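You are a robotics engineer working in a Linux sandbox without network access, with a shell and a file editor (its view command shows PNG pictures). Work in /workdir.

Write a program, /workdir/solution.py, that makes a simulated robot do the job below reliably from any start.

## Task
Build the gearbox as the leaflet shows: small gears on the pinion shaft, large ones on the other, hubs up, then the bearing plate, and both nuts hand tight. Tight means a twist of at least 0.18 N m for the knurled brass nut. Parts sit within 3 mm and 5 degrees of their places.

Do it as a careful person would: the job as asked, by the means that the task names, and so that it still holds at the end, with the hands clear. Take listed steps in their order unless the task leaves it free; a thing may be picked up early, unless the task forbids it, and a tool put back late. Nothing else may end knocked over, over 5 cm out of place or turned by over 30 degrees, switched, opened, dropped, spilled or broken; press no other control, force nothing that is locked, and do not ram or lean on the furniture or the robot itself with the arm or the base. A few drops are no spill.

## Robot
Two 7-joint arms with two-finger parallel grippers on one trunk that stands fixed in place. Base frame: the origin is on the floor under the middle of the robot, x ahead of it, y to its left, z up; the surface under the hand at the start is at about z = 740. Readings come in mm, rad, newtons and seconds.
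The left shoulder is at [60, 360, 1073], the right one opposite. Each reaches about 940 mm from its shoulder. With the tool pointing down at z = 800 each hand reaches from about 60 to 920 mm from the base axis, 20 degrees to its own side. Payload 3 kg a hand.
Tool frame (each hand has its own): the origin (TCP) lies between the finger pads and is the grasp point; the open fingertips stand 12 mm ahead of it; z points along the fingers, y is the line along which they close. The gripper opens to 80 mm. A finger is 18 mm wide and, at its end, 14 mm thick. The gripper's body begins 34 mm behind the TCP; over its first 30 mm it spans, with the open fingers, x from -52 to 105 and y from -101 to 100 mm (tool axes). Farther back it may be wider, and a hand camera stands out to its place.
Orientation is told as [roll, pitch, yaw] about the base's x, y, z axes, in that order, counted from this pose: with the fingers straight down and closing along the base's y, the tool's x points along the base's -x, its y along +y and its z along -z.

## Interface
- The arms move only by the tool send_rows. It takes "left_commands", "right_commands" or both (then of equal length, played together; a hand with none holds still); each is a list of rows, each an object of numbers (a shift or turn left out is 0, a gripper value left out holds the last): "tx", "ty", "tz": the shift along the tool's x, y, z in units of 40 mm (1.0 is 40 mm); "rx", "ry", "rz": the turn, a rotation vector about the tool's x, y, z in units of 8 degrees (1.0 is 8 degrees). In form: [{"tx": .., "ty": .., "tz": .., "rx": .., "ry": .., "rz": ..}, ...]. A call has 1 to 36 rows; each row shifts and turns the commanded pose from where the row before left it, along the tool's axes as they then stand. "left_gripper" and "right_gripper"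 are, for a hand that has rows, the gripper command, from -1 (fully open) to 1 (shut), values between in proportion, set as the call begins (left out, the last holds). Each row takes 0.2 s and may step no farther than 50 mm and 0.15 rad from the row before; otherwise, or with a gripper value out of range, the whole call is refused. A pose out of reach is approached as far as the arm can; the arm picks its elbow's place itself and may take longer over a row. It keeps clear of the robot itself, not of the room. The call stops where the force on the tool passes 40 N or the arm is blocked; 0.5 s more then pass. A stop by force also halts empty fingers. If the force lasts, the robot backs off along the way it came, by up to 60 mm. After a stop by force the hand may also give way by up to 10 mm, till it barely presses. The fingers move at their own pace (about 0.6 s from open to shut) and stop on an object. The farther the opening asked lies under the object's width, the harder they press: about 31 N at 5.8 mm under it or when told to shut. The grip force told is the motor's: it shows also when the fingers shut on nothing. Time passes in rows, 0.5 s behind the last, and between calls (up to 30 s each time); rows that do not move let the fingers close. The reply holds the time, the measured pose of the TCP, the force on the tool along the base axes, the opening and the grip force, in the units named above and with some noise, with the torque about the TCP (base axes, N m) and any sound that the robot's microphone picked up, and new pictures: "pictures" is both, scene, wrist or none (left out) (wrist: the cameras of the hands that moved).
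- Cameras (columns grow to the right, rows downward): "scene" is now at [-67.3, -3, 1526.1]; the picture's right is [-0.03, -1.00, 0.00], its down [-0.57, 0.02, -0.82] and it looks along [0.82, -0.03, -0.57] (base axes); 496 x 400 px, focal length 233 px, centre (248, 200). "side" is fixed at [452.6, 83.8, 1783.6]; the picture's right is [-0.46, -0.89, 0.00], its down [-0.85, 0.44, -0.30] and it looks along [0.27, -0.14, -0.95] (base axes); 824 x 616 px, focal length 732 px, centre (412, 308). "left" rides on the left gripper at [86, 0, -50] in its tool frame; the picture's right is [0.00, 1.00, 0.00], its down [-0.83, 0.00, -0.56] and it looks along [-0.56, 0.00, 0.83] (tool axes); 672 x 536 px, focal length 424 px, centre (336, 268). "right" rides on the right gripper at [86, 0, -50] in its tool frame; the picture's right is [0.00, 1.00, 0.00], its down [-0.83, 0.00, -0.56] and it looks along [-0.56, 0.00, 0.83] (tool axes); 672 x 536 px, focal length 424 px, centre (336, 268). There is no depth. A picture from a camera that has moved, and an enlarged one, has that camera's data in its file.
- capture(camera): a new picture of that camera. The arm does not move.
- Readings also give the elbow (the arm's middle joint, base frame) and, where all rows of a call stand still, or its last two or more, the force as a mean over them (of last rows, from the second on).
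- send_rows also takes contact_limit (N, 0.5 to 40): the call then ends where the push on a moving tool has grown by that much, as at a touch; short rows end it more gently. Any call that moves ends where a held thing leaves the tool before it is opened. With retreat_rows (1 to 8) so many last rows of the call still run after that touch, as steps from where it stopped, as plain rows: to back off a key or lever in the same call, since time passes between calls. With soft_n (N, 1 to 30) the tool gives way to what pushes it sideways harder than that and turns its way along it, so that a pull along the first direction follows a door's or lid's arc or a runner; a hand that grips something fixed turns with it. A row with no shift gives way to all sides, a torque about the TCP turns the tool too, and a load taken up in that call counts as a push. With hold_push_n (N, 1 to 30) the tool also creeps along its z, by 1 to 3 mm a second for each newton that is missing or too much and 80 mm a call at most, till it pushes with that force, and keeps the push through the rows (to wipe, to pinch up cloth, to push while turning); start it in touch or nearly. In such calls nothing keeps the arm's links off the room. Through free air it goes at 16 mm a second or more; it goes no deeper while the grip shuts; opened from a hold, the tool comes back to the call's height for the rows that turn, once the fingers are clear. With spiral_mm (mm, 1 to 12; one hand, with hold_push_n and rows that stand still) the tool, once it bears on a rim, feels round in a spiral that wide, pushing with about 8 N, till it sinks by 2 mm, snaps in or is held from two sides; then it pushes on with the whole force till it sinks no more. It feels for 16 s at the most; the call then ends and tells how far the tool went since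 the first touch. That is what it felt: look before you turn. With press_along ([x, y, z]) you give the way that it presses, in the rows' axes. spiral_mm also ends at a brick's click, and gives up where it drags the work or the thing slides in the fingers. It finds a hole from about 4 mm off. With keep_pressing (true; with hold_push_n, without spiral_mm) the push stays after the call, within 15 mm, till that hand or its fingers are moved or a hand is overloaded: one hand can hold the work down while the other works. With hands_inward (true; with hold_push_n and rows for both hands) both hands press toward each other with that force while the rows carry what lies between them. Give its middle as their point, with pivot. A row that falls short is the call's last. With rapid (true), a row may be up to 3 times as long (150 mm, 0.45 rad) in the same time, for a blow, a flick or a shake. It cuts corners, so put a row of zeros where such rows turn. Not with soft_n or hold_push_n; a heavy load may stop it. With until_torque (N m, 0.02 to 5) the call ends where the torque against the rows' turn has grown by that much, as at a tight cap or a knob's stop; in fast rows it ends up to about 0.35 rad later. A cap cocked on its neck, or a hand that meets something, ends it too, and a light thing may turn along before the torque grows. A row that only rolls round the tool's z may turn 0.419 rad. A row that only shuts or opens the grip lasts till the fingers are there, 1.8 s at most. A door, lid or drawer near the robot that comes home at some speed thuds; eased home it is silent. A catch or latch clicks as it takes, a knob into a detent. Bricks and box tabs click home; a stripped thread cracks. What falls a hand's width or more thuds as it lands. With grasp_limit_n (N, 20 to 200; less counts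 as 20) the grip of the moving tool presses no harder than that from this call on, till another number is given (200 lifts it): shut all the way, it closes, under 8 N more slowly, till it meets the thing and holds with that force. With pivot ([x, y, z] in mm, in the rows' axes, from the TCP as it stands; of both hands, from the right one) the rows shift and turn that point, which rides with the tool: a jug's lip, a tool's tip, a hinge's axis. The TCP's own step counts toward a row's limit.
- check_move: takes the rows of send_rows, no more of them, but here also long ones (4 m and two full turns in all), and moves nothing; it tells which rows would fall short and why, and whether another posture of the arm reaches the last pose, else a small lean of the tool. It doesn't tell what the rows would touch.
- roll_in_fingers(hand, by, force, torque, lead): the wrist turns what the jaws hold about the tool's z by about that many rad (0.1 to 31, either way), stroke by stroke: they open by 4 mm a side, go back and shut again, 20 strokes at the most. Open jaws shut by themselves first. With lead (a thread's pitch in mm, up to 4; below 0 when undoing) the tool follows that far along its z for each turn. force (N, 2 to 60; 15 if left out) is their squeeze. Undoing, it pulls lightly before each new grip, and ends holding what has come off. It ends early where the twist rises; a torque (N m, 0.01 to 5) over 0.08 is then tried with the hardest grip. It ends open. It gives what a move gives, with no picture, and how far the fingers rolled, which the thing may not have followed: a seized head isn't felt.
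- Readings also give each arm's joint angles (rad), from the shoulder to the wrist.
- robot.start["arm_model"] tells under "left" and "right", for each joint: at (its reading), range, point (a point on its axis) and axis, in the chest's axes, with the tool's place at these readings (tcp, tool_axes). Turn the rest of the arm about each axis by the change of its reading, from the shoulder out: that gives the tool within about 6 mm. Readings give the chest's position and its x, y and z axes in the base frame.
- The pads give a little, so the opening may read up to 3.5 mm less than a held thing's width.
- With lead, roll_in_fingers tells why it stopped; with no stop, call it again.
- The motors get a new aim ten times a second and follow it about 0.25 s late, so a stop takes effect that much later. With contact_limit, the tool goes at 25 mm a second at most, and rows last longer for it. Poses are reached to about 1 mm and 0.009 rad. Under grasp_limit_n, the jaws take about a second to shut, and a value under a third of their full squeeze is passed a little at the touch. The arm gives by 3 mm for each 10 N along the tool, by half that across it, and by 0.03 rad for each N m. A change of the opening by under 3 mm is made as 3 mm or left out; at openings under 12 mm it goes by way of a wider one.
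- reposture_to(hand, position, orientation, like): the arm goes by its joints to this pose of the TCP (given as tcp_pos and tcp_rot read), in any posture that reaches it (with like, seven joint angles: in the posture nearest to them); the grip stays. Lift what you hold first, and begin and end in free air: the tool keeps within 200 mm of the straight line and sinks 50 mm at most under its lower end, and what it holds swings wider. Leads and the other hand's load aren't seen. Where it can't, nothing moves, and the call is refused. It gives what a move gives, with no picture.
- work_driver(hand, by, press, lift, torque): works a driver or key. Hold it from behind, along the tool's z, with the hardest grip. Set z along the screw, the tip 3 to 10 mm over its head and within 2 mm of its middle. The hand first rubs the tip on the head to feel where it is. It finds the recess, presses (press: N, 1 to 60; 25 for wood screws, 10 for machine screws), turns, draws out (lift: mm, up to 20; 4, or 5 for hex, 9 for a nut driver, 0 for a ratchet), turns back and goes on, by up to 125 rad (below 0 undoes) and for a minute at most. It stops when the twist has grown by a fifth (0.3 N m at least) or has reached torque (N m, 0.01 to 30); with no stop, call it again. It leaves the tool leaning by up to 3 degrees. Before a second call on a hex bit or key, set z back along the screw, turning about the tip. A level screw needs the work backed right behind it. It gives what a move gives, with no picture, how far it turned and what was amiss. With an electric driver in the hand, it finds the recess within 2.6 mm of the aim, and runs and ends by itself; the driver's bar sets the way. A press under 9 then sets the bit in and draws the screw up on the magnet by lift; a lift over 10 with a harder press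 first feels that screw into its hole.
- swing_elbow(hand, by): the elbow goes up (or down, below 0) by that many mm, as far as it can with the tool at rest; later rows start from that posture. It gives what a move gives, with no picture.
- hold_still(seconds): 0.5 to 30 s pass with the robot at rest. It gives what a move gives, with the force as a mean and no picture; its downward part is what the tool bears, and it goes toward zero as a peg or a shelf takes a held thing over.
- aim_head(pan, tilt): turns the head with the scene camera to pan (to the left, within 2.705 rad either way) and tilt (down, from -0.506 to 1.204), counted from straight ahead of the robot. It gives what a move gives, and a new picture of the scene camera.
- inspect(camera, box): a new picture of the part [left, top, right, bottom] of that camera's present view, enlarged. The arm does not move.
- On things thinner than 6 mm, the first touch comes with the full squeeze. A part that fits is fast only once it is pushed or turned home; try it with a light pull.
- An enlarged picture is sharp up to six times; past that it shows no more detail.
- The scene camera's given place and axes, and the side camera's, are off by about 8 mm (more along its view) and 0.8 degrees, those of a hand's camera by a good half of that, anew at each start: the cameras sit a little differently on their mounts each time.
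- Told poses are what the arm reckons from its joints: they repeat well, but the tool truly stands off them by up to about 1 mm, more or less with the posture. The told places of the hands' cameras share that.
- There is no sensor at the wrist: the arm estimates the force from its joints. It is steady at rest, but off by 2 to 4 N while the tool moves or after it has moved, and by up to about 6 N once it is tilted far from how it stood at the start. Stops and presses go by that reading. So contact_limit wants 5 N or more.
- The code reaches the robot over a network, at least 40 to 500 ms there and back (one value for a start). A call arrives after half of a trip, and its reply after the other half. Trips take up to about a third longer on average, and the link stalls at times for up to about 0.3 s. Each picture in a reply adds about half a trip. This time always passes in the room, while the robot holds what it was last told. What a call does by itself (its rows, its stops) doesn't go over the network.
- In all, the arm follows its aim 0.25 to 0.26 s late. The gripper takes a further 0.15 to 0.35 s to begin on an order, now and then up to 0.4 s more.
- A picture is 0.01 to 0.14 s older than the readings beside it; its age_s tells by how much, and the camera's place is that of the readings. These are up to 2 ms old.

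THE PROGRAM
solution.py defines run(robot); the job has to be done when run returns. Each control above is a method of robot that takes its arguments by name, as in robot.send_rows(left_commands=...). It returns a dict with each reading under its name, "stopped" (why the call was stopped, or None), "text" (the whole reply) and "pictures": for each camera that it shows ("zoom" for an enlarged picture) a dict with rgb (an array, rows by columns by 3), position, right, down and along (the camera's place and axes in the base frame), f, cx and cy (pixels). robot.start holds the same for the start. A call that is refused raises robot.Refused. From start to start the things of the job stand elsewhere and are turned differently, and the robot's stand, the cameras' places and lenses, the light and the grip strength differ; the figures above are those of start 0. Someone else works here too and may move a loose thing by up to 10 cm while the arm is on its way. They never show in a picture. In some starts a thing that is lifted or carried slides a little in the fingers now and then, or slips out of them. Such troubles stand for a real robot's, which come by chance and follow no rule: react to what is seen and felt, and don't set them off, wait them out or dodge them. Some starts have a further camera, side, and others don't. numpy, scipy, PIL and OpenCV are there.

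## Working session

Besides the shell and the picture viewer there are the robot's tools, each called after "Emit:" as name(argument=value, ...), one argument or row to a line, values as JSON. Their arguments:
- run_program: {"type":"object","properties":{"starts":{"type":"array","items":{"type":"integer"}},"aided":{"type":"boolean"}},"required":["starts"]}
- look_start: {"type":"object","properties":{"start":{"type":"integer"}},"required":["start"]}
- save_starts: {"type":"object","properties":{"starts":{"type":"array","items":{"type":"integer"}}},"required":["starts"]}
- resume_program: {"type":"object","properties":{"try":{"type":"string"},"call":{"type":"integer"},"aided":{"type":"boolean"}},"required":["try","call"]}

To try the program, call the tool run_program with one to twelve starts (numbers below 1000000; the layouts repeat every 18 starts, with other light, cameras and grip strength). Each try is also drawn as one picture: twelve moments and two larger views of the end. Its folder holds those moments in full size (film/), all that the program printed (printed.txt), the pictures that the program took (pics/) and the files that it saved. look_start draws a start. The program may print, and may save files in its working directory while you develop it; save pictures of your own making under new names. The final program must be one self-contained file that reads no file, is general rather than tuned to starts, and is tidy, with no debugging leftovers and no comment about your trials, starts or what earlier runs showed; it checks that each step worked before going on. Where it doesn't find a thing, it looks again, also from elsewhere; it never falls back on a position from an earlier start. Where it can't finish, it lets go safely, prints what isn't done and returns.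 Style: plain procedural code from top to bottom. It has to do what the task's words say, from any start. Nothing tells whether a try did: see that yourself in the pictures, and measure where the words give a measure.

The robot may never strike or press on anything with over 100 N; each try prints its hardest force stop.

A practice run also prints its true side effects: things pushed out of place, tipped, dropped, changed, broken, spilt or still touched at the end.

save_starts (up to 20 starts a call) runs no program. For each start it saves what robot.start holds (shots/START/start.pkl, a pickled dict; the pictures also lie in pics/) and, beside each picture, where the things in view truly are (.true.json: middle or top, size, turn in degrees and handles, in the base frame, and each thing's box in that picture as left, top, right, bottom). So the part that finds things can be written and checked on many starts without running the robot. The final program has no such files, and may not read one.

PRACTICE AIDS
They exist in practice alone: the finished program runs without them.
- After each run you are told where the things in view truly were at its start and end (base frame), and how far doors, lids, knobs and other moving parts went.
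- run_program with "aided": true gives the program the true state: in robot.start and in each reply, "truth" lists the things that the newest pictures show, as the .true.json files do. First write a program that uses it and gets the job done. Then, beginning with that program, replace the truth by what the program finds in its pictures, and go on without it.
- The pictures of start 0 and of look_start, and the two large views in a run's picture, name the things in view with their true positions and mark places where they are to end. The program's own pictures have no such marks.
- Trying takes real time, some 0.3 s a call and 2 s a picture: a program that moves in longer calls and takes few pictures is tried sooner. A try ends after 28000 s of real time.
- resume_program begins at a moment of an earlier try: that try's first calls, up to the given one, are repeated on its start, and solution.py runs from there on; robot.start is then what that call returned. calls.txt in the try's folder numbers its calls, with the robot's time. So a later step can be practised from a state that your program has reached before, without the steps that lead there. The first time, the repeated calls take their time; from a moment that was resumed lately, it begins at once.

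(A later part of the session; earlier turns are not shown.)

```bash
cd /workdir; cat src/a_head.py src/d_move.py
```

```text
"""Builds the gearbox of the leaflet: shafts, gears, bearing plate, nuts.

All lengths are in mm, in the robot's base frame. A pose is a pair (position, axes). A part's own
origin is the middle of its underside, with z along its bore; the plate's and the housing's origin
lies on the splined shaft's axis, with x towards the pinion shaft.
"""
import itertools

import cv2
import numpy as np
from scipy import ndimage, optimize
from scipy.spatial.transform import Rotation

TABLE = 740.0
UP = np.array([0.0, 0.0, 1.0])
DOWN_AXES = np.diag([-1.0, 1.0, -1.0])
CAMERA = (86.0, 0.0, -50.0)  # a hand's camera, in tool axes
SIDE = {'left': 1.0, 'right': -1.0}
BENCH = (530.0, 940.0, -560.0, 480.0)  # x and y limits of where parts are looked for

# Places along the housing, and the heights of its features above the table.
SPLINED, PINION, STUDS = 0.0, 48.0, (-54.0, 92.0)
BEARING_TOP, POST_TOP, STUD_TOP = 48.0, 124.0, 150.0
IN_BLOCK, BLOCK_PITCH = TABLE + 8.0, 70.0  # the height of the shafts' feet in their block, and their spacing
THREAD_PITCH = 1.25

# grip: the width where a part is held. tips: how high over its underside the fingertips then are.
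SHAFT = dict(kind='shaft', grip=15.0)
GEAR = dict(kind='gear', height=18.0, grip=24.5, tips=11.0)
PLATE = dict(kind='plate', radius=19.0, height=12.0, grip=21.5, tips=1.5)
NUT = dict(kind='nut', radius=13.0, height=14.0, grip=25.0, tips=3.0)
HOUSING = dict(kind='housing')

# The parts in the leaflet's order. seat: place along the housing and height of the underside.
# collars: (radius, bottom, top). band: (feature, radius, bottom) of a shaft's splines or painted band.
PARTS = {
    'splined shaft': dict(SHAFT, radius=10.5, height=122.0, seat=(SPLINED, 31.0),
                          collars=[(10.5, 17, 20)], band=('light', 7.5, 102.5)),
    'pinion shaft': dict(SHAFT, radius=15.0, height=112.0, seat=(PINION, 31.0),
                         collars=[(14, 20, 29), (10, 17, 38)], band=('red', 10.0, 30.0)),
    'large red gear': dict(GEAR, paint='red', radius=37.0, seat=(SPLINED, 51.0)),
    'large yellow gear': dict(GEAR, paint='yellow', radius=33.0, seat=(SPLINED, 69.0)),
    'small yellow gear': dict(GEAR, paint='yellow', radius=19.0, seat=(PINION, 69.0)),
    'large green gear': dict(GEAR, paint='green', radius=30.0, seat=(SPLINED, 87.0)),
    'small green gear': dict(GEAR, paint='green', radius=22.0, seat=(PINION, 87.0)),
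    'large blue gear': dict(GEAR, paint='blue', radius=28.0, seat=(SPLINED, 105.0)),
    'small blue gear': dict(GEAR, paint='blue', radius=24.0, seat=(PINION, 105.0)),
    'bearing plate': dict(PLATE, seat=(SPLINED, POST_TOP)),
    'first nut': dict(NUT, seat=(STUDS[0], 134.0)),
    'second nut': dict(NUT, seat=(STUDS[1], 134.0)),
}

state = {}  # what is known of the robot and the bench


def upturned(part):
    """The shape of a gear or nut that lies on its head. blur: by how much its edges may stray."""
    if part['kind'] == 'gear':
        return dict(part, kind='upturned gear', grip=2 * part['radius'] - 1, tips=6.0, blur=0.5)
    return dict(part, kind='upturned nut', blur=0.6)


# ---------------------------------------------------------------- geometry

def turned(rotvec):
    return Rotation.from_rotvec(rotvec).as_matrix()


def rotvec_of(axes):
    return Rotation.from_matrix(axes).as_rotvec()


def unit(v):
    return v / np.linalg.norm(v, axis=-1, keepdims=True)


def circle(count):
    angles = np.arange(count) * 2 * np.pi / count
    return np.stack([np.cos(angles), np.sin(angles), 0 * angles], axis=1)


def placed(pose, points):
    return pose[0] + np.asarray(points, float) @ pose[1].T


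def combined(outer, inner):
    return placed(outer, inner[0]), outer[1] @ inner[1]


def inverted(pose):
    return -pose[0] @ pose[1], pose[1].T


def flat_pose(x, y, z=TABLE, yaw=0.0):
    return np.array([x, y, z], float), turned(UP * yaw)


def yaw_of(pose):
    return np.arctan2(pose[1][1, 0], pose[1][0, 0])


def gap(a, b):
    return np.hypot(a[0] - b[0], a[1] - b[1])


# ---------------------------------------------------------------- moving the arms

def command(control, **arguments):
    state['reply'] = getattr(state['robot'], control)(**arguments)
    return state['reply']


def tool_pose(hand):
    position, angles = state['reply'][hand + '_tcp_pos'], state['reply'][hand + '_tcp_rot']
    return np.array(position, float), Rotation.from_euler('xyz', angles).as_matrix() @ DOWN_AXES


def opening_of(hand):
    return state['reply'][hand + '_gripper_width']


def shoulder(hand):
    return np.array([60.0, 360.0 * SIDE[hand], 1073.0])


def turn_onto(a, b):
    """The least turn, as a rotation vector, that takes direction a to direction b."""
    axis = np.cross(a, b)
    return axis * np.arctan2(np.linalg.norm(axis), a @ b) / max(np.linalg.norm(axis), 1e-9)


def tool_axes(yaw, pitch=0.0, roll=0.0):
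    """Fingers down and turned by yaw; pitch then tips them away from the camera's side, roll sideways."""
    return turned(UP * yaw) @ turned((0, -pitch, 0)) @ turned((roll, 0, 0)) @ DOWN_AXES


def middle_yaw(hand, position):
    """The yaw at which the last joint stands in the middle of its range."""
    away = position - shoulder(hand)
    return np.arctan2(away[1], away[0]) - SIDE[hand] * np.pi / 4


def yaw_and_lean(hand, pose):
    lean = turn_onto(-UP, pose[1][:, 2])
    yaw = rotvec_of(turned(-lean) @ pose[1] @ DOWN_AXES)[2]
    middle = middle_yaw(hand, pose[0])
    return middle + (yaw - middle + np.pi) % (2 * np.pi) - np.pi, lean


def in_reach(hand, pose):
    wrist = pose[0] - 210 * pose[1][:, 2]
    back = shoulder(hand) - wrist
    wrist = wrist + 88 * unit(back - (back @ pose[1][:, 2]) * pose[1][:, 2])
    yaw = yaw_and_lean(hand, pose)[0]
    return np.linalg.norm(shoulder(hand) - wrist) < 710 and abs(yaw - middle_yaw(hand, pose[0])) < 2.7


def poses_between(hand, start, goal, step):
    (yaw0, lean0), (yaw1, lean1) = yaw_and_lean(hand, start), yaw_and_lean(hand, goal)
    swing = np.hypot(yaw1 - yaw0, np.linalg.norm(lean1 - lean0))
    count = int(max(np.linalg.norm(goal[0] - start[0]) / step, swing / 0.13)) + 1
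    return [(start[0] + t * (goal[0] - start[0]),
             turned(lean0 + t * (lean1 - lean0)) @ tool_axes(yaw0 + t * (yaw1 - yaw0)))
            for t in np.arange(1, count + 1) / count]


def rows_along(poses):
    rows = []
    for before, after in zip(poses, poses[1:]):
        shift, turn = combined(inverted(before), after)
        values = [*(shift / 40), *(np.degrees(rotvec_of(turn)) / 8)]
        rows.append(dict(zip(('tx', 'ty', 'tz', 'rx', 'ry', 'rz'), map(float, values))))
    return rows


def aim_of(hand):
    """The commanded pose, drawn a little towards the measured one so that it cannot drift."""
    measured, aim = tool_pose(hand), state['aim'].get(hand)
    if aim is None:
        return measured
    return aim[0] + 0.3 * (measured[0] - aim[0]), aim[1] @ turned(0.3 * rotvec_of(aim[1].T @ measured[1]))


def send(hand, rows, opening=None, **options):
    if opening is not None:
        options[hand + '_gripper'] = 1 - opening / 40
    reply = command('send_rows', **{hand + '_commands': rows}, **options)
    if reply['stopped']:
        state['aim'][hand] = None
    return reply


def move(hand, *goals, step=40.0, **options):
    """Moves the tool in straight lines through the goals. Gives why it stopped short, or None."""
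    poses = [aim_of(hand)]
    for goal in goals:
        poses += poses_between(hand, poses[-1], goal, step)
    rows = rows_along(poses)
    state['aim'][hand] = goals[-1]
    for first in range(0, len(rows), 36):
        reply = send(hand, rows[first:first + 36], **options)
        if reply['stopped']:
            return reply['stopped']
    if np.linalg.norm(tool_pose(hand)[0] - goals[-1][0]) > 6:
        state['aim'][hand] = None
        return 'fell short'
    return None


def raised(pose, by):
    return pose[0] + by * UP, pose[1]


def feel_down(hand, goal, limit=8.0):
    """Moves slowly to the goal. Tells whether a touch ended the move."""
    return move(hand, goal, step=4.0, contact_limit=limit) is not None


def press(hand, rows, force, **options):
    """Plays the rows while the tool pushes straight down with the force."""
    state['aim'][hand] = None
    return send(hand, rows, hold_push_n=force, press_along=(-UP @ tool_pose(hand)[1]).tolist(), **options)


def set_opening(hand, opening):
    send(hand, [{}], opening)
    return opening_of(hand)


def look(hand):
    reply = send(hand, [{}], pictures='wrist')
    return make_view(reply['pictures'][hand], hand, tool_pose(hand), opening_of(hand))


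# ---------------------------------------------------------------- keeping clear of things

def hand_points(opening):
    """Points on the skin of the fingers, the gripper's body, its camera and the wrist, in tool axes."""
    across = np.linspace(-101, 101, 19)
    fingers = [(x, side * (half + y), z)
               for side in (-1, 1) for x in (-9.5, 0, 9.5) for half in np.atleast_1d(opening) / 2
               for y, z in ((0, 12), (7, 12), (14, 12), (16, 2), (19, -6), (23, -15), (26, -24))]
    palm = [(x, y, -34) for x in (-20, -10, 0, 10, 20) for y in across]
    body = [(x, y, z) for x in (-25, 25) for y in across for z in (-75, -115, -160)]
    fittings = [(x, y, z) for x, z in ((-52, -42), (-36, -42), (-52, -82), (40, -75), (58, -64), (75, -52),
                                       (93, -47), (111, -56), (111, -85)) for y in (-18, -9, 0, 9, 18)]
    wrist = [point * 48 - z * UP for point in circle(16) for z in (105, 170)]
    return np.array(fingers + palm + body + fittings + wrist, float)


def solids_of(part):
    """Upright prisms that enclose a part, in its own frame: (x, y, half length, half width, rounding, top)."""
    slabs, columns = [], []
    if part['kind'] == 'block':
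        slabs = [(0, 0, 64, 32, 4, 24)]
    elif part['kind'] == 'plate':
        columns = ([(x, 0, 19, 12) for x in (SPLINED, PINION)]
                   + [(x, 0, 12.5, 10) for x in (STUDS[0], -40, -26, 24, 76, STUDS[1])])
    elif part['kind'] == 'gear':
        columns = [(0, 0, part['radius'], 9.5), (0, 0, 13, 18)]
    elif part['kind'] == 'shaft':
        columns = [(0, 0, part['radius'], 36), (0, 0, 7.5, part['height'])]
    elif part['kind'] == 'lying shaft':
        columns = [(x, 0, part['radius'] if x < -30 else 8, part['height']) for x in range(-67, 40, 13)]
    elif part['kind'] == 'housing':
        slabs = [(-47, 0, 15, 85, 2, 22), (164, 0, 15, 85, 2, 22), (73, 0, 95, 0, 63, 32)]
        columns = [(x, 0, radius, 51) for x, radius in ((-22, 62), (0, 62), (22, 61.5), (45, 58.5), (68, 55),
                                                        (92, 52), (115, 56), (140, 60), (168, 64))]
        columns += [(x, y, 6, 51) for x, y in ((227, 23), (216, -41), (176, 62), (153, -60), (95, -50), (24, 60),
                                               (-43, -57), (-62, 45), (-82, -11))]
        columns += [(x, 0, radius, top) for x in STUDS for radius, top in ((11, POST_TOP), (4, STUD_TOP))]
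    else:
        columns = [(0, 0, part['radius'], part['height'])]
    return slabs + [(x, y, 0, 0, radius, top) for x, y, radius, top in columns]


def obstacles(but=None, touched=True):
    """All that stands on the bench, as rows (x, y, cos, sin, half length, half width, rounding, top)."""
    things = [(state['shapes'][name], pose) for name, pose in state['poses'].items() if name != but]
    things += [(dict(kind=kind), state[kind]) for kind in ('housing', 'block') if kind in state]
    solids = [(x, y, 1, 0, 0, 0, 7, 1050) for x, y in state['leaflet']]
    solids += [(x, y, 1, 0, 0, 0, 3, z) for x, y, z in state['touches'] if touched]
    for part, pose in things:
        for x, y, *size, top in solids_of(part):
            point = placed(pose, (x, y, top))
            solids.append((*point[:2], *unit(pose[1][:2, 0]), *size, point[2]))
    return np.array(solids, float).reshape(-1, 8)


def clearance(points, solids):
    """How far the points keep from the solids, up to 30; below zero where they cut into one."""
    points = points.reshape(-1, 3)
    middle = points.mean(axis=0)
    reach = np.hypot(*(points - middle)[:, :2].T).max() + solids[:, 4:7].sum(axis=1) + 30
    near = (np.hypot(*(solids[:, :2] - middle[:2]).T) < reach) & (solids[:, 7] > points[:, 2].min() - 30)
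    x, y, cos, sin, length, width, rounding, top = solids[near].T
    dx, dy = points[:, :1] - x, points[:, 1:2] - y
    along, across = abs(dx * cos + dy * sin) - length, abs(dy * cos - dx * sin) - width
    beside = np.hypot(along.clip(0), across.clip(0)) - rounding
    return np.maximum(beside, points[:, 2:] - top).min(initial=30.0)


def footprint(part):
    """Points on the underside of a part and round its edge, in its own frame."""
    disc = np.vstack([circle(16), (0, 0, 0)])
    return np.vstack([disc * radius + (x, y, 0) for x, y, _, _, radius, _ in solids_of(part)])


def load_points(hand):
    if hand not in state['held']:
        return np.zeros((0, 3))
    name, hold = state['held'][hand]
    return placed(hold, footprint(state['shapes'][name]))


def travel(hand, goal, **options):
    """Takes the tool to the goal by way of the lowest level at which hand and load pass over everything."""
    start = aim_of(hand)
    body = np.vstack([hand_points(max(opening_of(hand), options.get('opening') or 0)), load_points(hand)])
    solids = obstacles()
    ends = min(clearance(placed(pose, body), solids) for pose in (start, goal))
    lowest = max(start[0][2], goal[0][2])
    for level in np.arange(lowest, max(lowest, 1040) + 16, 15):
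        up, over = raised(start, level - start[0][2]), raised(goal, level - goal[0][2])
        if all(clearance(placed(pose, body), solids) > min(18, ends - 1) for pose in poses_between(hand, up, over, 15)):
            break
    goals = [pose for pose, end in ((up, start), (over, goal)) if level > end[0][2] + 1]
    return move(hand, *goals, goal, step=30.0 if hand in state['held'] else 45.0, **options)


def park(hand):
    travel(hand, (np.array([480.0, 400.0 * SIDE[hand], 1000.0]), tool_axes(0.0)))


def other_hand(hand):
    return 'left' if hand == 'right' else 'right'


def use(hand):
    """Gives one hand the bench to itself."""
    if state.get('working') != hand:
        park(other_hand(hand))
        state['working'] = hand


def look_from(hand, position, yaw=0.0, pitch=0.0):
    """Takes a picture from the position, or from nearer to the shoulder if reach or room ask for that."""
    use(hand)
    stance, solids = (np.array(position, float), tool_axes(yaw, pitch)), obstacles()
    for _ in range(20):
        if in_reach(hand, stance) and clearance(placed(stance, hand_points(80)), solids) > 10:
            break
        stance = stance[0] + 10 * unit(shoulder(hand) - stance[0]), stance[1]
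    travel(hand, stance, opening=80)
    return look(hand)
```

```bash
cd /workdir; cat src/f_hold.py
```

```text
# ---------------------------------------------------------------- picking up and putting down

PLAY = dict(gear=(0.4, 0.4, 1.5, 0.01, 0.01, 1e-5), nut=(0.15, 0.15, 1.5, 0.005, 0.005, 1e-5),
            plate=(1.0, 1.0, 2.0, 0.05, 0.05, 0.03))  # likely shifts and turns of a part in the fingers


def grip_point(part, height=0.0):
    return np.array([PINION / 2 if part['kind'] == 'plate' else 0.0, 0.0, height])


def grasp_pose(part, pose, axes, opening, aside=0.0):
    """The tool's pose that puts the fingertips on both sides of the part or, if they are shut, on its top.

    aside: how far from the middle of the pads the part then is.
    """
    if part['kind'] == 'shaft':
        return placed(pose, grip_point(part, part['height'] - 17)), axes
    slope, most = axes[2, 0], max(5, abs(aside))
    tip = axes @ (np.clip(aside - 10 * slope, -most, most), 0, 12)
    lowest = 12 * axes[2, 2] - 9.5 * abs(slope) - 12 * abs(axes[2, 1])
    middle = placed(pose, grip_point(part, part['tips'] if opening else part['height']))
    return middle - (tip[0], tip[1], lowest), axes


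def in_sight(part, pose, tool, solids):
    """Tells whether the tool's camera sees the middle of the part's top steeply enough, and past the solids."""
    tops, eyes = placed(pose, circle(4) * 6 + grip_point(part, part['height'])), placed(tool, [CAMERA] * 4)
    return unit(eyes - tops)[0, 2] > 0.42 and clearance(np.linspace(tops, eyes, 25), solids) > 0


def grasps_to_try(hand, part, pose, way):
    """The asides, pitches, rolls and yaws that a way of grasping allows."""
    yaws = middle_yaw(hand, pose[0]) + np.arange(-2.6, 2.61, 0.1)
    pitches = np.array([0, 1, -1, 2, -2, 3, -3, 4, -4]) * 0.15
    if way == 'on top':
        return (0, 5, -5, 9, -9), pitches, (0,), yaws
    if part['kind'] in ('plate', 'lying shaft', 'aslant'):
        yaws = yaw_of(pose) + np.array([0, np.pi])
    rolls, lying = (0, 0.06, -0.06, 0.12, -0.12), part['kind'] == 'lying shaft'
    if way == 'any':
        return ((0, 25, -25), pitches[:5], rolls, yaws) if lying else ((0, 4, -4), pitches, rolls, yaws)
    if lying:  # only if it lies level: near its top, with the fingers pointing towards its foot
        return (25,), (-0.45, -0.6) if abs(part['inner'][1][2, 2]) < 0.12 else (), (0,), yaws[:1]
    return (0,), pitches if part['kind'] == 'shaft' else (0,), (0,), yaws


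def plan_grasp(hand, name, pose, way, shifts=((0, 0, 0),)):
    """The best grasp of a part at the pose, or None. It has to leave the hand room at all the shifts.

    way: 'fitting', 'any' or, with shut fingers, 'on top'.
    """
    part, solids = state['shapes'][name], obstacles(but=name)
    liked = -SIDE[hand] * 0.8 if way == 'fitting' and part['kind'] != 'shaft' else 0.0
    least, best = 1.5 if way == 'on top' else 4.0, None
    for opening, narrow in ((0.0, 0),) if way == 'on top' else ((part['grip'] + 18, 0), (part['grip'] + 10, 2)):
        opening = min(opening, 80.0)
        body = hand_points((opening, min(part['grip'], opening)))
        for aside, pitch, roll, yaw in itertools.product(*grasps_to_try(hand, part, pose, way)):
            ideal = 10 - narrow - min(abs(aside), 9) - 16 * abs(pitch) - 40 * abs(roll) - 0.7 * abs(yaw - liked)
            if best is not None and ideal <= best['merit']:
                continue
            grasp = tool_axes(yaw, pitch, roll), opening, aside
            tool = grasp_pose(part, pose, *grasp)
            steep = tool[1][:, 2] @ pose[1][:, 2] < -0.8  # or else the part could not be set down level
            room = 30.0 if steep and in_reach(hand, tool) and in_reach(hand, (tool[0] + shifts[-1], tool[1])) else 0
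            for shift in shifts:
                room = room > least and min(room, clearance(placed(tool, body) + shift, solids))
            if room > least:
                blind = 'inner' not in part and not in_sight(part, pose, raised(tool, 70), solids)
                merit = ideal - max(10 - room, 0) - 2 * max(6 - room, 0) - 8 * blind
                if not (blind and way == 'fitting') and (best is None or merit > best['merit']):
                    best = dict(hand=hand, merit=merit, room=room, grasp=grasp, opening=opening)
    return best


def either_hand(name, pose, *way):
    plans = [plan_grasp(hand, name, pose, *way) for hand in SIDE]
    return max(filter(None, plans), key=lambda plan: plan['merit'], default=None)


def sight(hand, name):
    """Looks at a part from where the hand is and brings its pose up to date, or forgets it if it does not show."""
    part, view, pose = state['shapes'][name], look(hand), state['poses'].pop(name)
    if part['kind'] == 'shaft':
        pose = standing_shaft([view] + state['block views'], part, spots_around(pose[0], 0, 3))
        if pose is not None and fit([view], part, pose, [1e-3] * 6, spans=(1.0,))[1] > 0.3:
            state['poses'][name] = pose
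        return
    if PARTS[name]['kind'] == 'nut':
        part, pose, agree = fit_nut(view, pose)
    else:
        pose, agree = fit([view], part, pose, on_level(part))
    log('  sight', name, part['kind'], pose[0], agree)
    if agree > 0.55:
        state['poses'][name], state['shapes'][name] = pose, part
    else:
        keep(view, 'unseen')
        note_parts(view, name)


def note_touch(hand):
    """Marks the way of the fingertips as blocked, so that the next grasp goes another way."""
    log('  touch', tool_pose(hand)[0], state['reply'][hand + '_ft_force'])
    state['touches'] += list(placed(tool_pose(hand), [(0, side * (opening_of(hand) / 2 + 7), 12) for side in (-1, 1)]))


def come_down_to(name, plan):
    """Lowers the fingers to a part, with two looks on the way. Tells whether they are there."""
    part, hand = state['shapes'][name], plan['hand']

    def over(height):
        return raised(grasp_pose(part, state['poses'][name], *plan['grasp']), height)

    use(hand)
    log('come down', hand, name, over(0)[0], yaw_and_lean(hand, over(0)), 'room', plan['room'], plan['grasp'][1:])
    planned = state['poses'][name]
    for height in (70, 40 if part['kind'] == 'shaft' else 22):
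        stopped = travel(hand, over(height), opening=plan['opening']) if height == 70 else feel_down(hand, over(height))
        if 'inner' not in part and in_sight(part, planned, tool_pose(hand), obstacles(but=name)):
            sight(hand, name)
        as_planned = name in state['poses'] and gap(state['poses'][name][0], planned[0]) < 3
        if stopped and as_planned:
            note_touch(hand)
        if stopped or not as_planned or state['shapes'][name]['kind'] != part['kind']:
            log('  again', height, stopped)
            return False
    if feel_down(hand, over(0 if plan['opening'] else 2)) and tool_pose(hand)[0][2] > over(3)[0][2]:
        note_touch(hand)
        return False
    return True


def lift_clear(hand):
    move(hand, raised(tool_pose(hand), 60))


def check_hold(hand):
    """Looks how the part sits in the fingers. Gives how far it has slid down, or None if it has left them."""
    name, hold = state['held'][hand]
    part, view = state['shapes'][name], look(hand)
    if opening_of(hand) < part['grip'] - 4:
        del state['held'][hand]
        log('LOST', name, tool_pose(hand)[0], [t for t in truth_all() or [] if name.split()[1] in t[0] or 'nut' in name and 'brass' in t[0]])
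        return None
    pose = expected = combined(view['tool'], hold)
    if part['kind'] == 'shaft':
        pose = raised(expected, -shaft_slide(view, part, expected))
        log('  hold', name, combined(inverted(view['tool']), pose)[0], truth_hold(hand, name))
    elif part['kind'] in PLAY:
        fits = [fit([view], part, raised(expected, -slide), PLAY[part['kind']], (view['tool'][0], np.eye(3)),
                    (2.0, 1.2, 1.0)) for slide in (0.0, 2.5, 5.0, 7.5)]
        pose, agree = max(fits, key=lambda found: found[1])
        log('  hold', name, combined(inverted(view['tool']), pose)[0], 'was', hold[0], agree, opening_of(hand), truth_hold(hand, name))
        keep(view, 'hold', agree < 0.6 or abs(expected[0][2] - pose[0][2]) > 2)
        if agree < 0.45:
            return np.inf
    state['held'][hand] = name, combined(inverted(view['tool']), pose)
    return expected[0][2] - pose[0][2]


def pick(name, plan):
    """Tries to take a part from where it was last seen. Tells whether the hand now holds it well."""
    part, hand = state['shapes'][name], plan['hand']
    there = come_down_to(name, plan)
    if there and part['kind'] == 'gear':  # a hub is short, so the fingertips go right down onto the disc
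        set_opening(hand, part['grip'] + 6)
        move(hand, raised(aim_of(hand), -2.8))
    if there and abs(set_opening(hand, 0) - part['grip']) < 2.5:
        hold = combined(inverted(tool_pose(hand)), state['poses'].pop(name))
        hold[0][1] -= placed(hold, grip_point(part, part['height'] - 5))[1]
        state['held'][hand], state['touches'] = (name, hold), []
        move(hand, raised(aim_of(hand), 35 if part['kind'] == 'shaft' else 25), step=10.0)
        slid = check_hold(hand)
        if slid is not None and slid > 2.5:
            put_down(hand)
        return hand in state['held']
    if there:
        log('  width', opening_of(hand))
        set_opening(hand, plan['opening'])
        del state['poses'][name]
    lift_clear(hand)
    return False


def way_out(name):
    """A shift that takes a hemmed-in part to where it can be taken, or at least nearer, and a plan for it."""
    part, pose, solids = state['shapes'][name], state['poses'][name], obstacles(but=name)
    body, ways = placed(pose, footprint(part)), []
    for shift in np.vstack([circle(16) * distance for distance in (45, 70, 100)]):
        rooms = np.array([clearance(body + t * shift, solids) for t in np.linspace(0, 1, 12)])
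        if rooms.min() > min(rooms[0] - 0.5, 2) and body[:, 0].min() + shift[0] > BENCH[0] + 20:
            grasps = [either_hand(name, (pose[0] + t * shift, pose[1]), 'any') for t in (0.75, 1.0)]
            if all(grasp is not None and grasp['room'] > 6 for grasp in grasps):
                ways.append((100 + rooms.clip(0, 20).mean() - 0.08 * np.linalg.norm(shift), shift))
            elif shift[0] < 1:
                ways.append((rooms.clip(0, 20).mean() - 0.2 * shift[0], shift))
    for _, shift in sorted(ways, key=lambda way: -way[0]):
        plan = either_hand(name, pose, 'on top', np.linspace(0, 1, 8)[:, None] * shift)
        if plan is not None:
            return shift, plan
    return None, None


def drag_clear(name):
    """Draws a part that no hand can take to a freer place, with shut fingers pressed on its top."""
    pose, (shift, plan) = state['poses'][name], way_out(name)
    log('drag', name, shift)
    if shift is None:
        forget_round(pose[0], 80)
        state['touches'] = []
        return
    hand = plan['hand']
    if come_down_to(name, plan):
        start = aim_of(hand)
        rows = rows_along([start] + poses_between(hand, start, (start[0] + shift, start[1]), 4.0))
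        press(hand, [{}] * 6 + rows, 8.0, contact_limit=25.0)
        log('  dragged', tool_pose(hand)[0] - start[0], state['reply']['stopped'])
        state['poses'][name], state['touches'] = (pose[0] + (tool_pose(hand)[0] - start[0]) * (1, 1, 0), pose[1]), []
    lift_clear(hand)


def tool_for(hand, position, yaw):
    """The tool's pose that stands the held part upright at the position, with the tool at about this yaw."""
    hold = state['held'][hand][1]
    axes = tool_axes(yaw)
    axes = turned(turn_onto(axes @ hold[1][:, 2], UP)) @ axes
    return position - axes @ hold[0], axes


def underside(hand):
    return combined(tool_pose(hand), state['held'][hand][1])[0][2]


def let_go(hand, spare):
    name, hold = state['held'].pop(hand)
    state['poses'][name] = combined(tool_pose(hand), hold)
    set_opening(hand, min(state['shapes'][name]['grip'] + spare, 80.0))


def free_spot(hand, shunned):
    """A place and yaw on the bench where the held part has room, within the right hand's upright reach."""
    name, hold = state['held'][hand]
    part, solids, here = state['shapes'][name], obstacles(), tool_pose(hand)
    yaws = yaw_and_lean(hand, here)[0] + np.array([0, 0.5, -0.5, 1.0, -1.0, 1.57, -1.57])
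    places = []
    for spot in level_grid(TABLE, (BENCH[0] + 40, 720, -400, 240), 10.0).reshape(-1, 3):
        if gap(spot, shoulder('right')) < 760 and all(gap(spot, point) > distance for point, distance in shunned):
            room = clearance(spot + circle(16) * part['radius'], solids)
            merit = room - 0.02 * gap(spot, here[0])
            places += [(merit - 3 * abs(yaw - yaws[0]), spot, yaw) for yaw in yaws if room > 8]
    for _, spot, yaw in sorted(places, key=lambda place: -place[0]):
        tool = tool_for(hand, spot, yaw)
        body = np.vstack([hand_points(45), load_points(hand)])
        on_bench = placed(tool, load_points(hand))[:, 0].min() > BENCH[0]
        if on_bench and in_reach(hand, tool) and clearance(placed(tool, body), solids) > 8:
            if plan_grasp('right', name, combined(tool, hold), 'fitting') is not None:
                return spot, yaw
    raise RuntimeError(f'there is no room on the bench for the {name}')


def carry(hand, goal):
    """Takes the held part to the goal. Gives what check_hold gives there."""
    stopped = travel(hand, goal)
    slid = check_hold(hand)
    if stopped and slid is not None:
        raise RuntimeError(f'the {state["held"][hand][0]} met something on its way')
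    return slid


def put_down(hand, *shunned):
    """Sets the held part on a free spot, or a shaft where it stood if it can. shunned: (point, distance)."""
    name = state['held'][hand][0]
    shaft = state['shapes'][name]['kind'] == 'shaft'
    for attempt in range(4):
        spot, yaw = (state['stood'][name], 0.0) if shaft and attempt == 0 else free_spot(hand, shunned)
        log('put down', name, spot, yaw)
        if carry(hand, tool_for(hand, spot + (45 if shaft else 26) * UP, yaw)) is None:
            return
        feel_down(hand, tool_for(hand, spot, yaw), 6.0)
        if hand in state['held'] and underside(hand) < spot[2] + 8:
            let_go(hand, 16.0)
            state['poses'][name] = flat_pose(*spot, yaw_of(state['poses'][name]))
            lift_clear(hand)
            return
        shunned += ((spot, 60),)
        move(hand, raised(tool_pose(hand), 30))
    raise RuntimeError(f'the {name} cannot be set down')


def turn_over(giver):
    """Passes an upturned part to the other hand, which takes it from the opposite side and so has it upright."""
    taker, name = other_hand(giver), state['held'][giver][0]
    part, middle = PARTS[name], np.array([610.0, 0.0, 875.0])
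    opening, base = min(part['grip'] + 20, 80.0), flat_pose(0, 0, -part['height'] / 2)
    upright = {giver: tool_for(giver, base[0], np.pi / 4), taker: grasp_pose(part, base, tool_axes(np.pi / 4), opening)}
    meeting = {hand: (middle, turned((-SIDE[hand] * np.pi / 2, 0, 0))) for hand in SIDE}  # the tools face each other

    def level(hand, back):
        return combined(meeting[hand], raised(upright[hand], back))

    def waiting(hand):
        return middle + (0, 200 * SIDE[hand], 0), tool_axes(np.pi / 4)

    log('turn over', name, giver)
    if carry(giver, waiting(giver)) is None:
        return
    travel(taker, waiting(taker), opening=opening)
    stopped = move(giver, level(giver, 100), level(giver, 0))
    if check_hold(giver) is not None and not stopped and not move(taker, level(taker, 120), level(taker, 30)):
        feel_down(taker, level(taker, 0), 7.0)
        log('  meeting', [(tool_pose(hand)[0], state['reply'][hand + '_ft_force']) for hand in SIDE], state['reply']['stopped'])
        if abs(set_opening(taker, 0) - part['grip']) < 2.5:
            let_go(giver, 20.0)
            del state['poses'][name]
            state['held'][taker] = name, combined(inverted(upright[taker]), base)
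            state['shapes'][name] = part
        else:
            set_opening(taker, opening)
        log('  passed', [(opening_of(hand), state['reply'][hand + '_ft_force']) for hand in SIDE])
    state['working'] = holder = taker if taker in state['held'] else giver
    for hand in (other_hand(holder), holder):
        move(hand, level(hand, 100), waiting(hand))
    park(other_hand(holder))


def make_room(name):
    """Takes the nearest loose part away from a hemmed-in one. Tells whether there was one to take."""
    poses, room = state['poses'], 140 if PARTS[name]['kind'] == 'shaft' else 60
    place = poses[name][0]
    others = [other for other in loose_parts() if other != name and other in poses and PARTS[other]['kind'] != 'shaft']
    for other in sorted(others, key=lambda other: gap(poses[other][0], place)):
        plan = either_hand(other, poses[other], 'any') if gap(poses[other][0], place) < room else None
        if plan is not None:
            log('make room', name, other)
            if pick(other, plan):
                put_down(plan['hand'], (place, room + 20))
            return True
    return False


def look_round(spot):
    """Yields near views of a spot from three sides."""
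    hand = min(SIDE, key=lambda side: gap(spot, shoulder(side)))
    for turn in (-1.3, 0.0, 1.3):
        yield look_from(hand, spot + 170 * UP, middle_yaw(hand, spot) + turn)


def examine(name, spot):
    """Tells from near views whether an unknown thing on the bench is the part, and notes how it lies."""
    views = []
    for view in look_round(spot):
        views.append(view)
        keep(view, 'examine')
        note_parts(view, name)
        if name in state['poses']:
            return
    pose = None if PARTS[name]['kind'] == 'plate' else fit_silhouette(views, PARTS[name], spot)
    log('examine', name, spot, pose is not None, truth_of(name))
    if pose is not None:
        state['shapes'][name], state['poses'][name] = fallen(PARTS[name], pose)


def examine_hub(name, spot):
    """Tells from near views whether the gear lies hub up on something near the spot, and notes how."""
    part, views = PARTS[name], list(look_round(spot))
    hub = spot_hub(views, name, (spot[0] - 40, spot[0] + 40, spot[1] - 40, spot[1] + 40))
    pose, agree = fit(views, part, flat_pose(*(hub - part['height'] * UP)), (3, 3, 3, 0.2, 0.2, 1e-5),
                      spans=(4.0, 3.0, 2.0, 1.5, 1.0))
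    log('examine hub', name, spot, hub, placed(pose, 9 * UP), pose[1][:, 2], agree, truth_of(name))
    if agree > 0.7:
        level = pose[1][2, 2] > 0.995
        state['shapes'][name], state['poses'][name] = (part, flat_pose(*pose[0])) if level else fallen(part, pose)


def search(name):
    """Looks for a part: round the hand that was after it, then over the whole bench."""
    hand, views, examined = state['working'], [], []
    state['shapes'][name] = PARTS[name]
    (x, y, _), yaw = tool_pose(hand)[0], yaw_and_lean(hand, tool_pose(hand))[0]
    stances = [(hand, ((x, y, 950), turn, -0.3)) for turn in (yaw, -0.8 * SIDE[hand])]
    stances += [(side, stance) for side in sorted(SIDE, key=lambda side: side != hand)
                for stance in SURVEY[side] + WIDER_SURVEY[side]]
    for side, stance in stances:
        view = look_from(side, *stance)
        note_parts(view, name)
        log('search', name, side, stance, name in state['poses'], spot_strangers(view))
        for spot in spot_strangers(view):
            if name not in state['poses'] and all(gap(spot, other) > 25 for other in examined):
                examine(name, spot)
                examined.append(spot)
        if name not in state['poses'] and PARTS[name]['kind'] == 'shaft':
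            find_shafts([view])
        if name in state['poses']:
            return
        keep(view, 'search')
        views.append(view)
    if PARTS[name]['kind'] == 'gear':
        examine_hub(name, spot_hub(views, name, BENCH))
    if name not in state['poses']:
        raise RuntimeError(f'the {name} is not to be found')


def fetch(name):
    """Gets a part into the right hand, in a grasp that suits its fitting; if need be it is first moved for that."""
    pose = None
    for _ in range(12):
        if name not in state['poses']:
            search(name)
            found = state['poses'][name][0]
            if state['shapes'][name]['kind'] == 'gear' and pose is not None and gap(found, pose[0]) < 30:
                examine_hub(name, found + 18 * UP)  # it is where it could not be taken, so it may not lie flat
        pose, kind = state['poses'][name], state['shapes'][name]['kind']
        plan = plan_grasp('right', name, pose, 'fitting') if kind in (PARTS[name]['kind'], 'lying shaft') else None
        if plan is not None:
            if pick(name, plan):
                return
        elif kind == 'shaft':
            raise RuntimeError(f'the right hand cannot get at the {name}')
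        else:
            plan = either_hand(name, pose, 'any')
            if plan is None:
                if not make_room(name):
                    drag_clear(name)
            elif pick(name, plan):
                upright = plan['grasp'][0][2, 2] < -0.98  # a leaning hand would swing down onto the bench
                if kind.startswith('upturned') and upright:
                    turn_over(plan['hand'])
                for hand in list(state['held']):
                    put_down(hand)
        if kind in ('lying shaft', 'aslant'):  # it may have rolled or tipped
            state['poses'].pop(name, None)
    raise RuntimeError(f'the {name} could not be taken')
```

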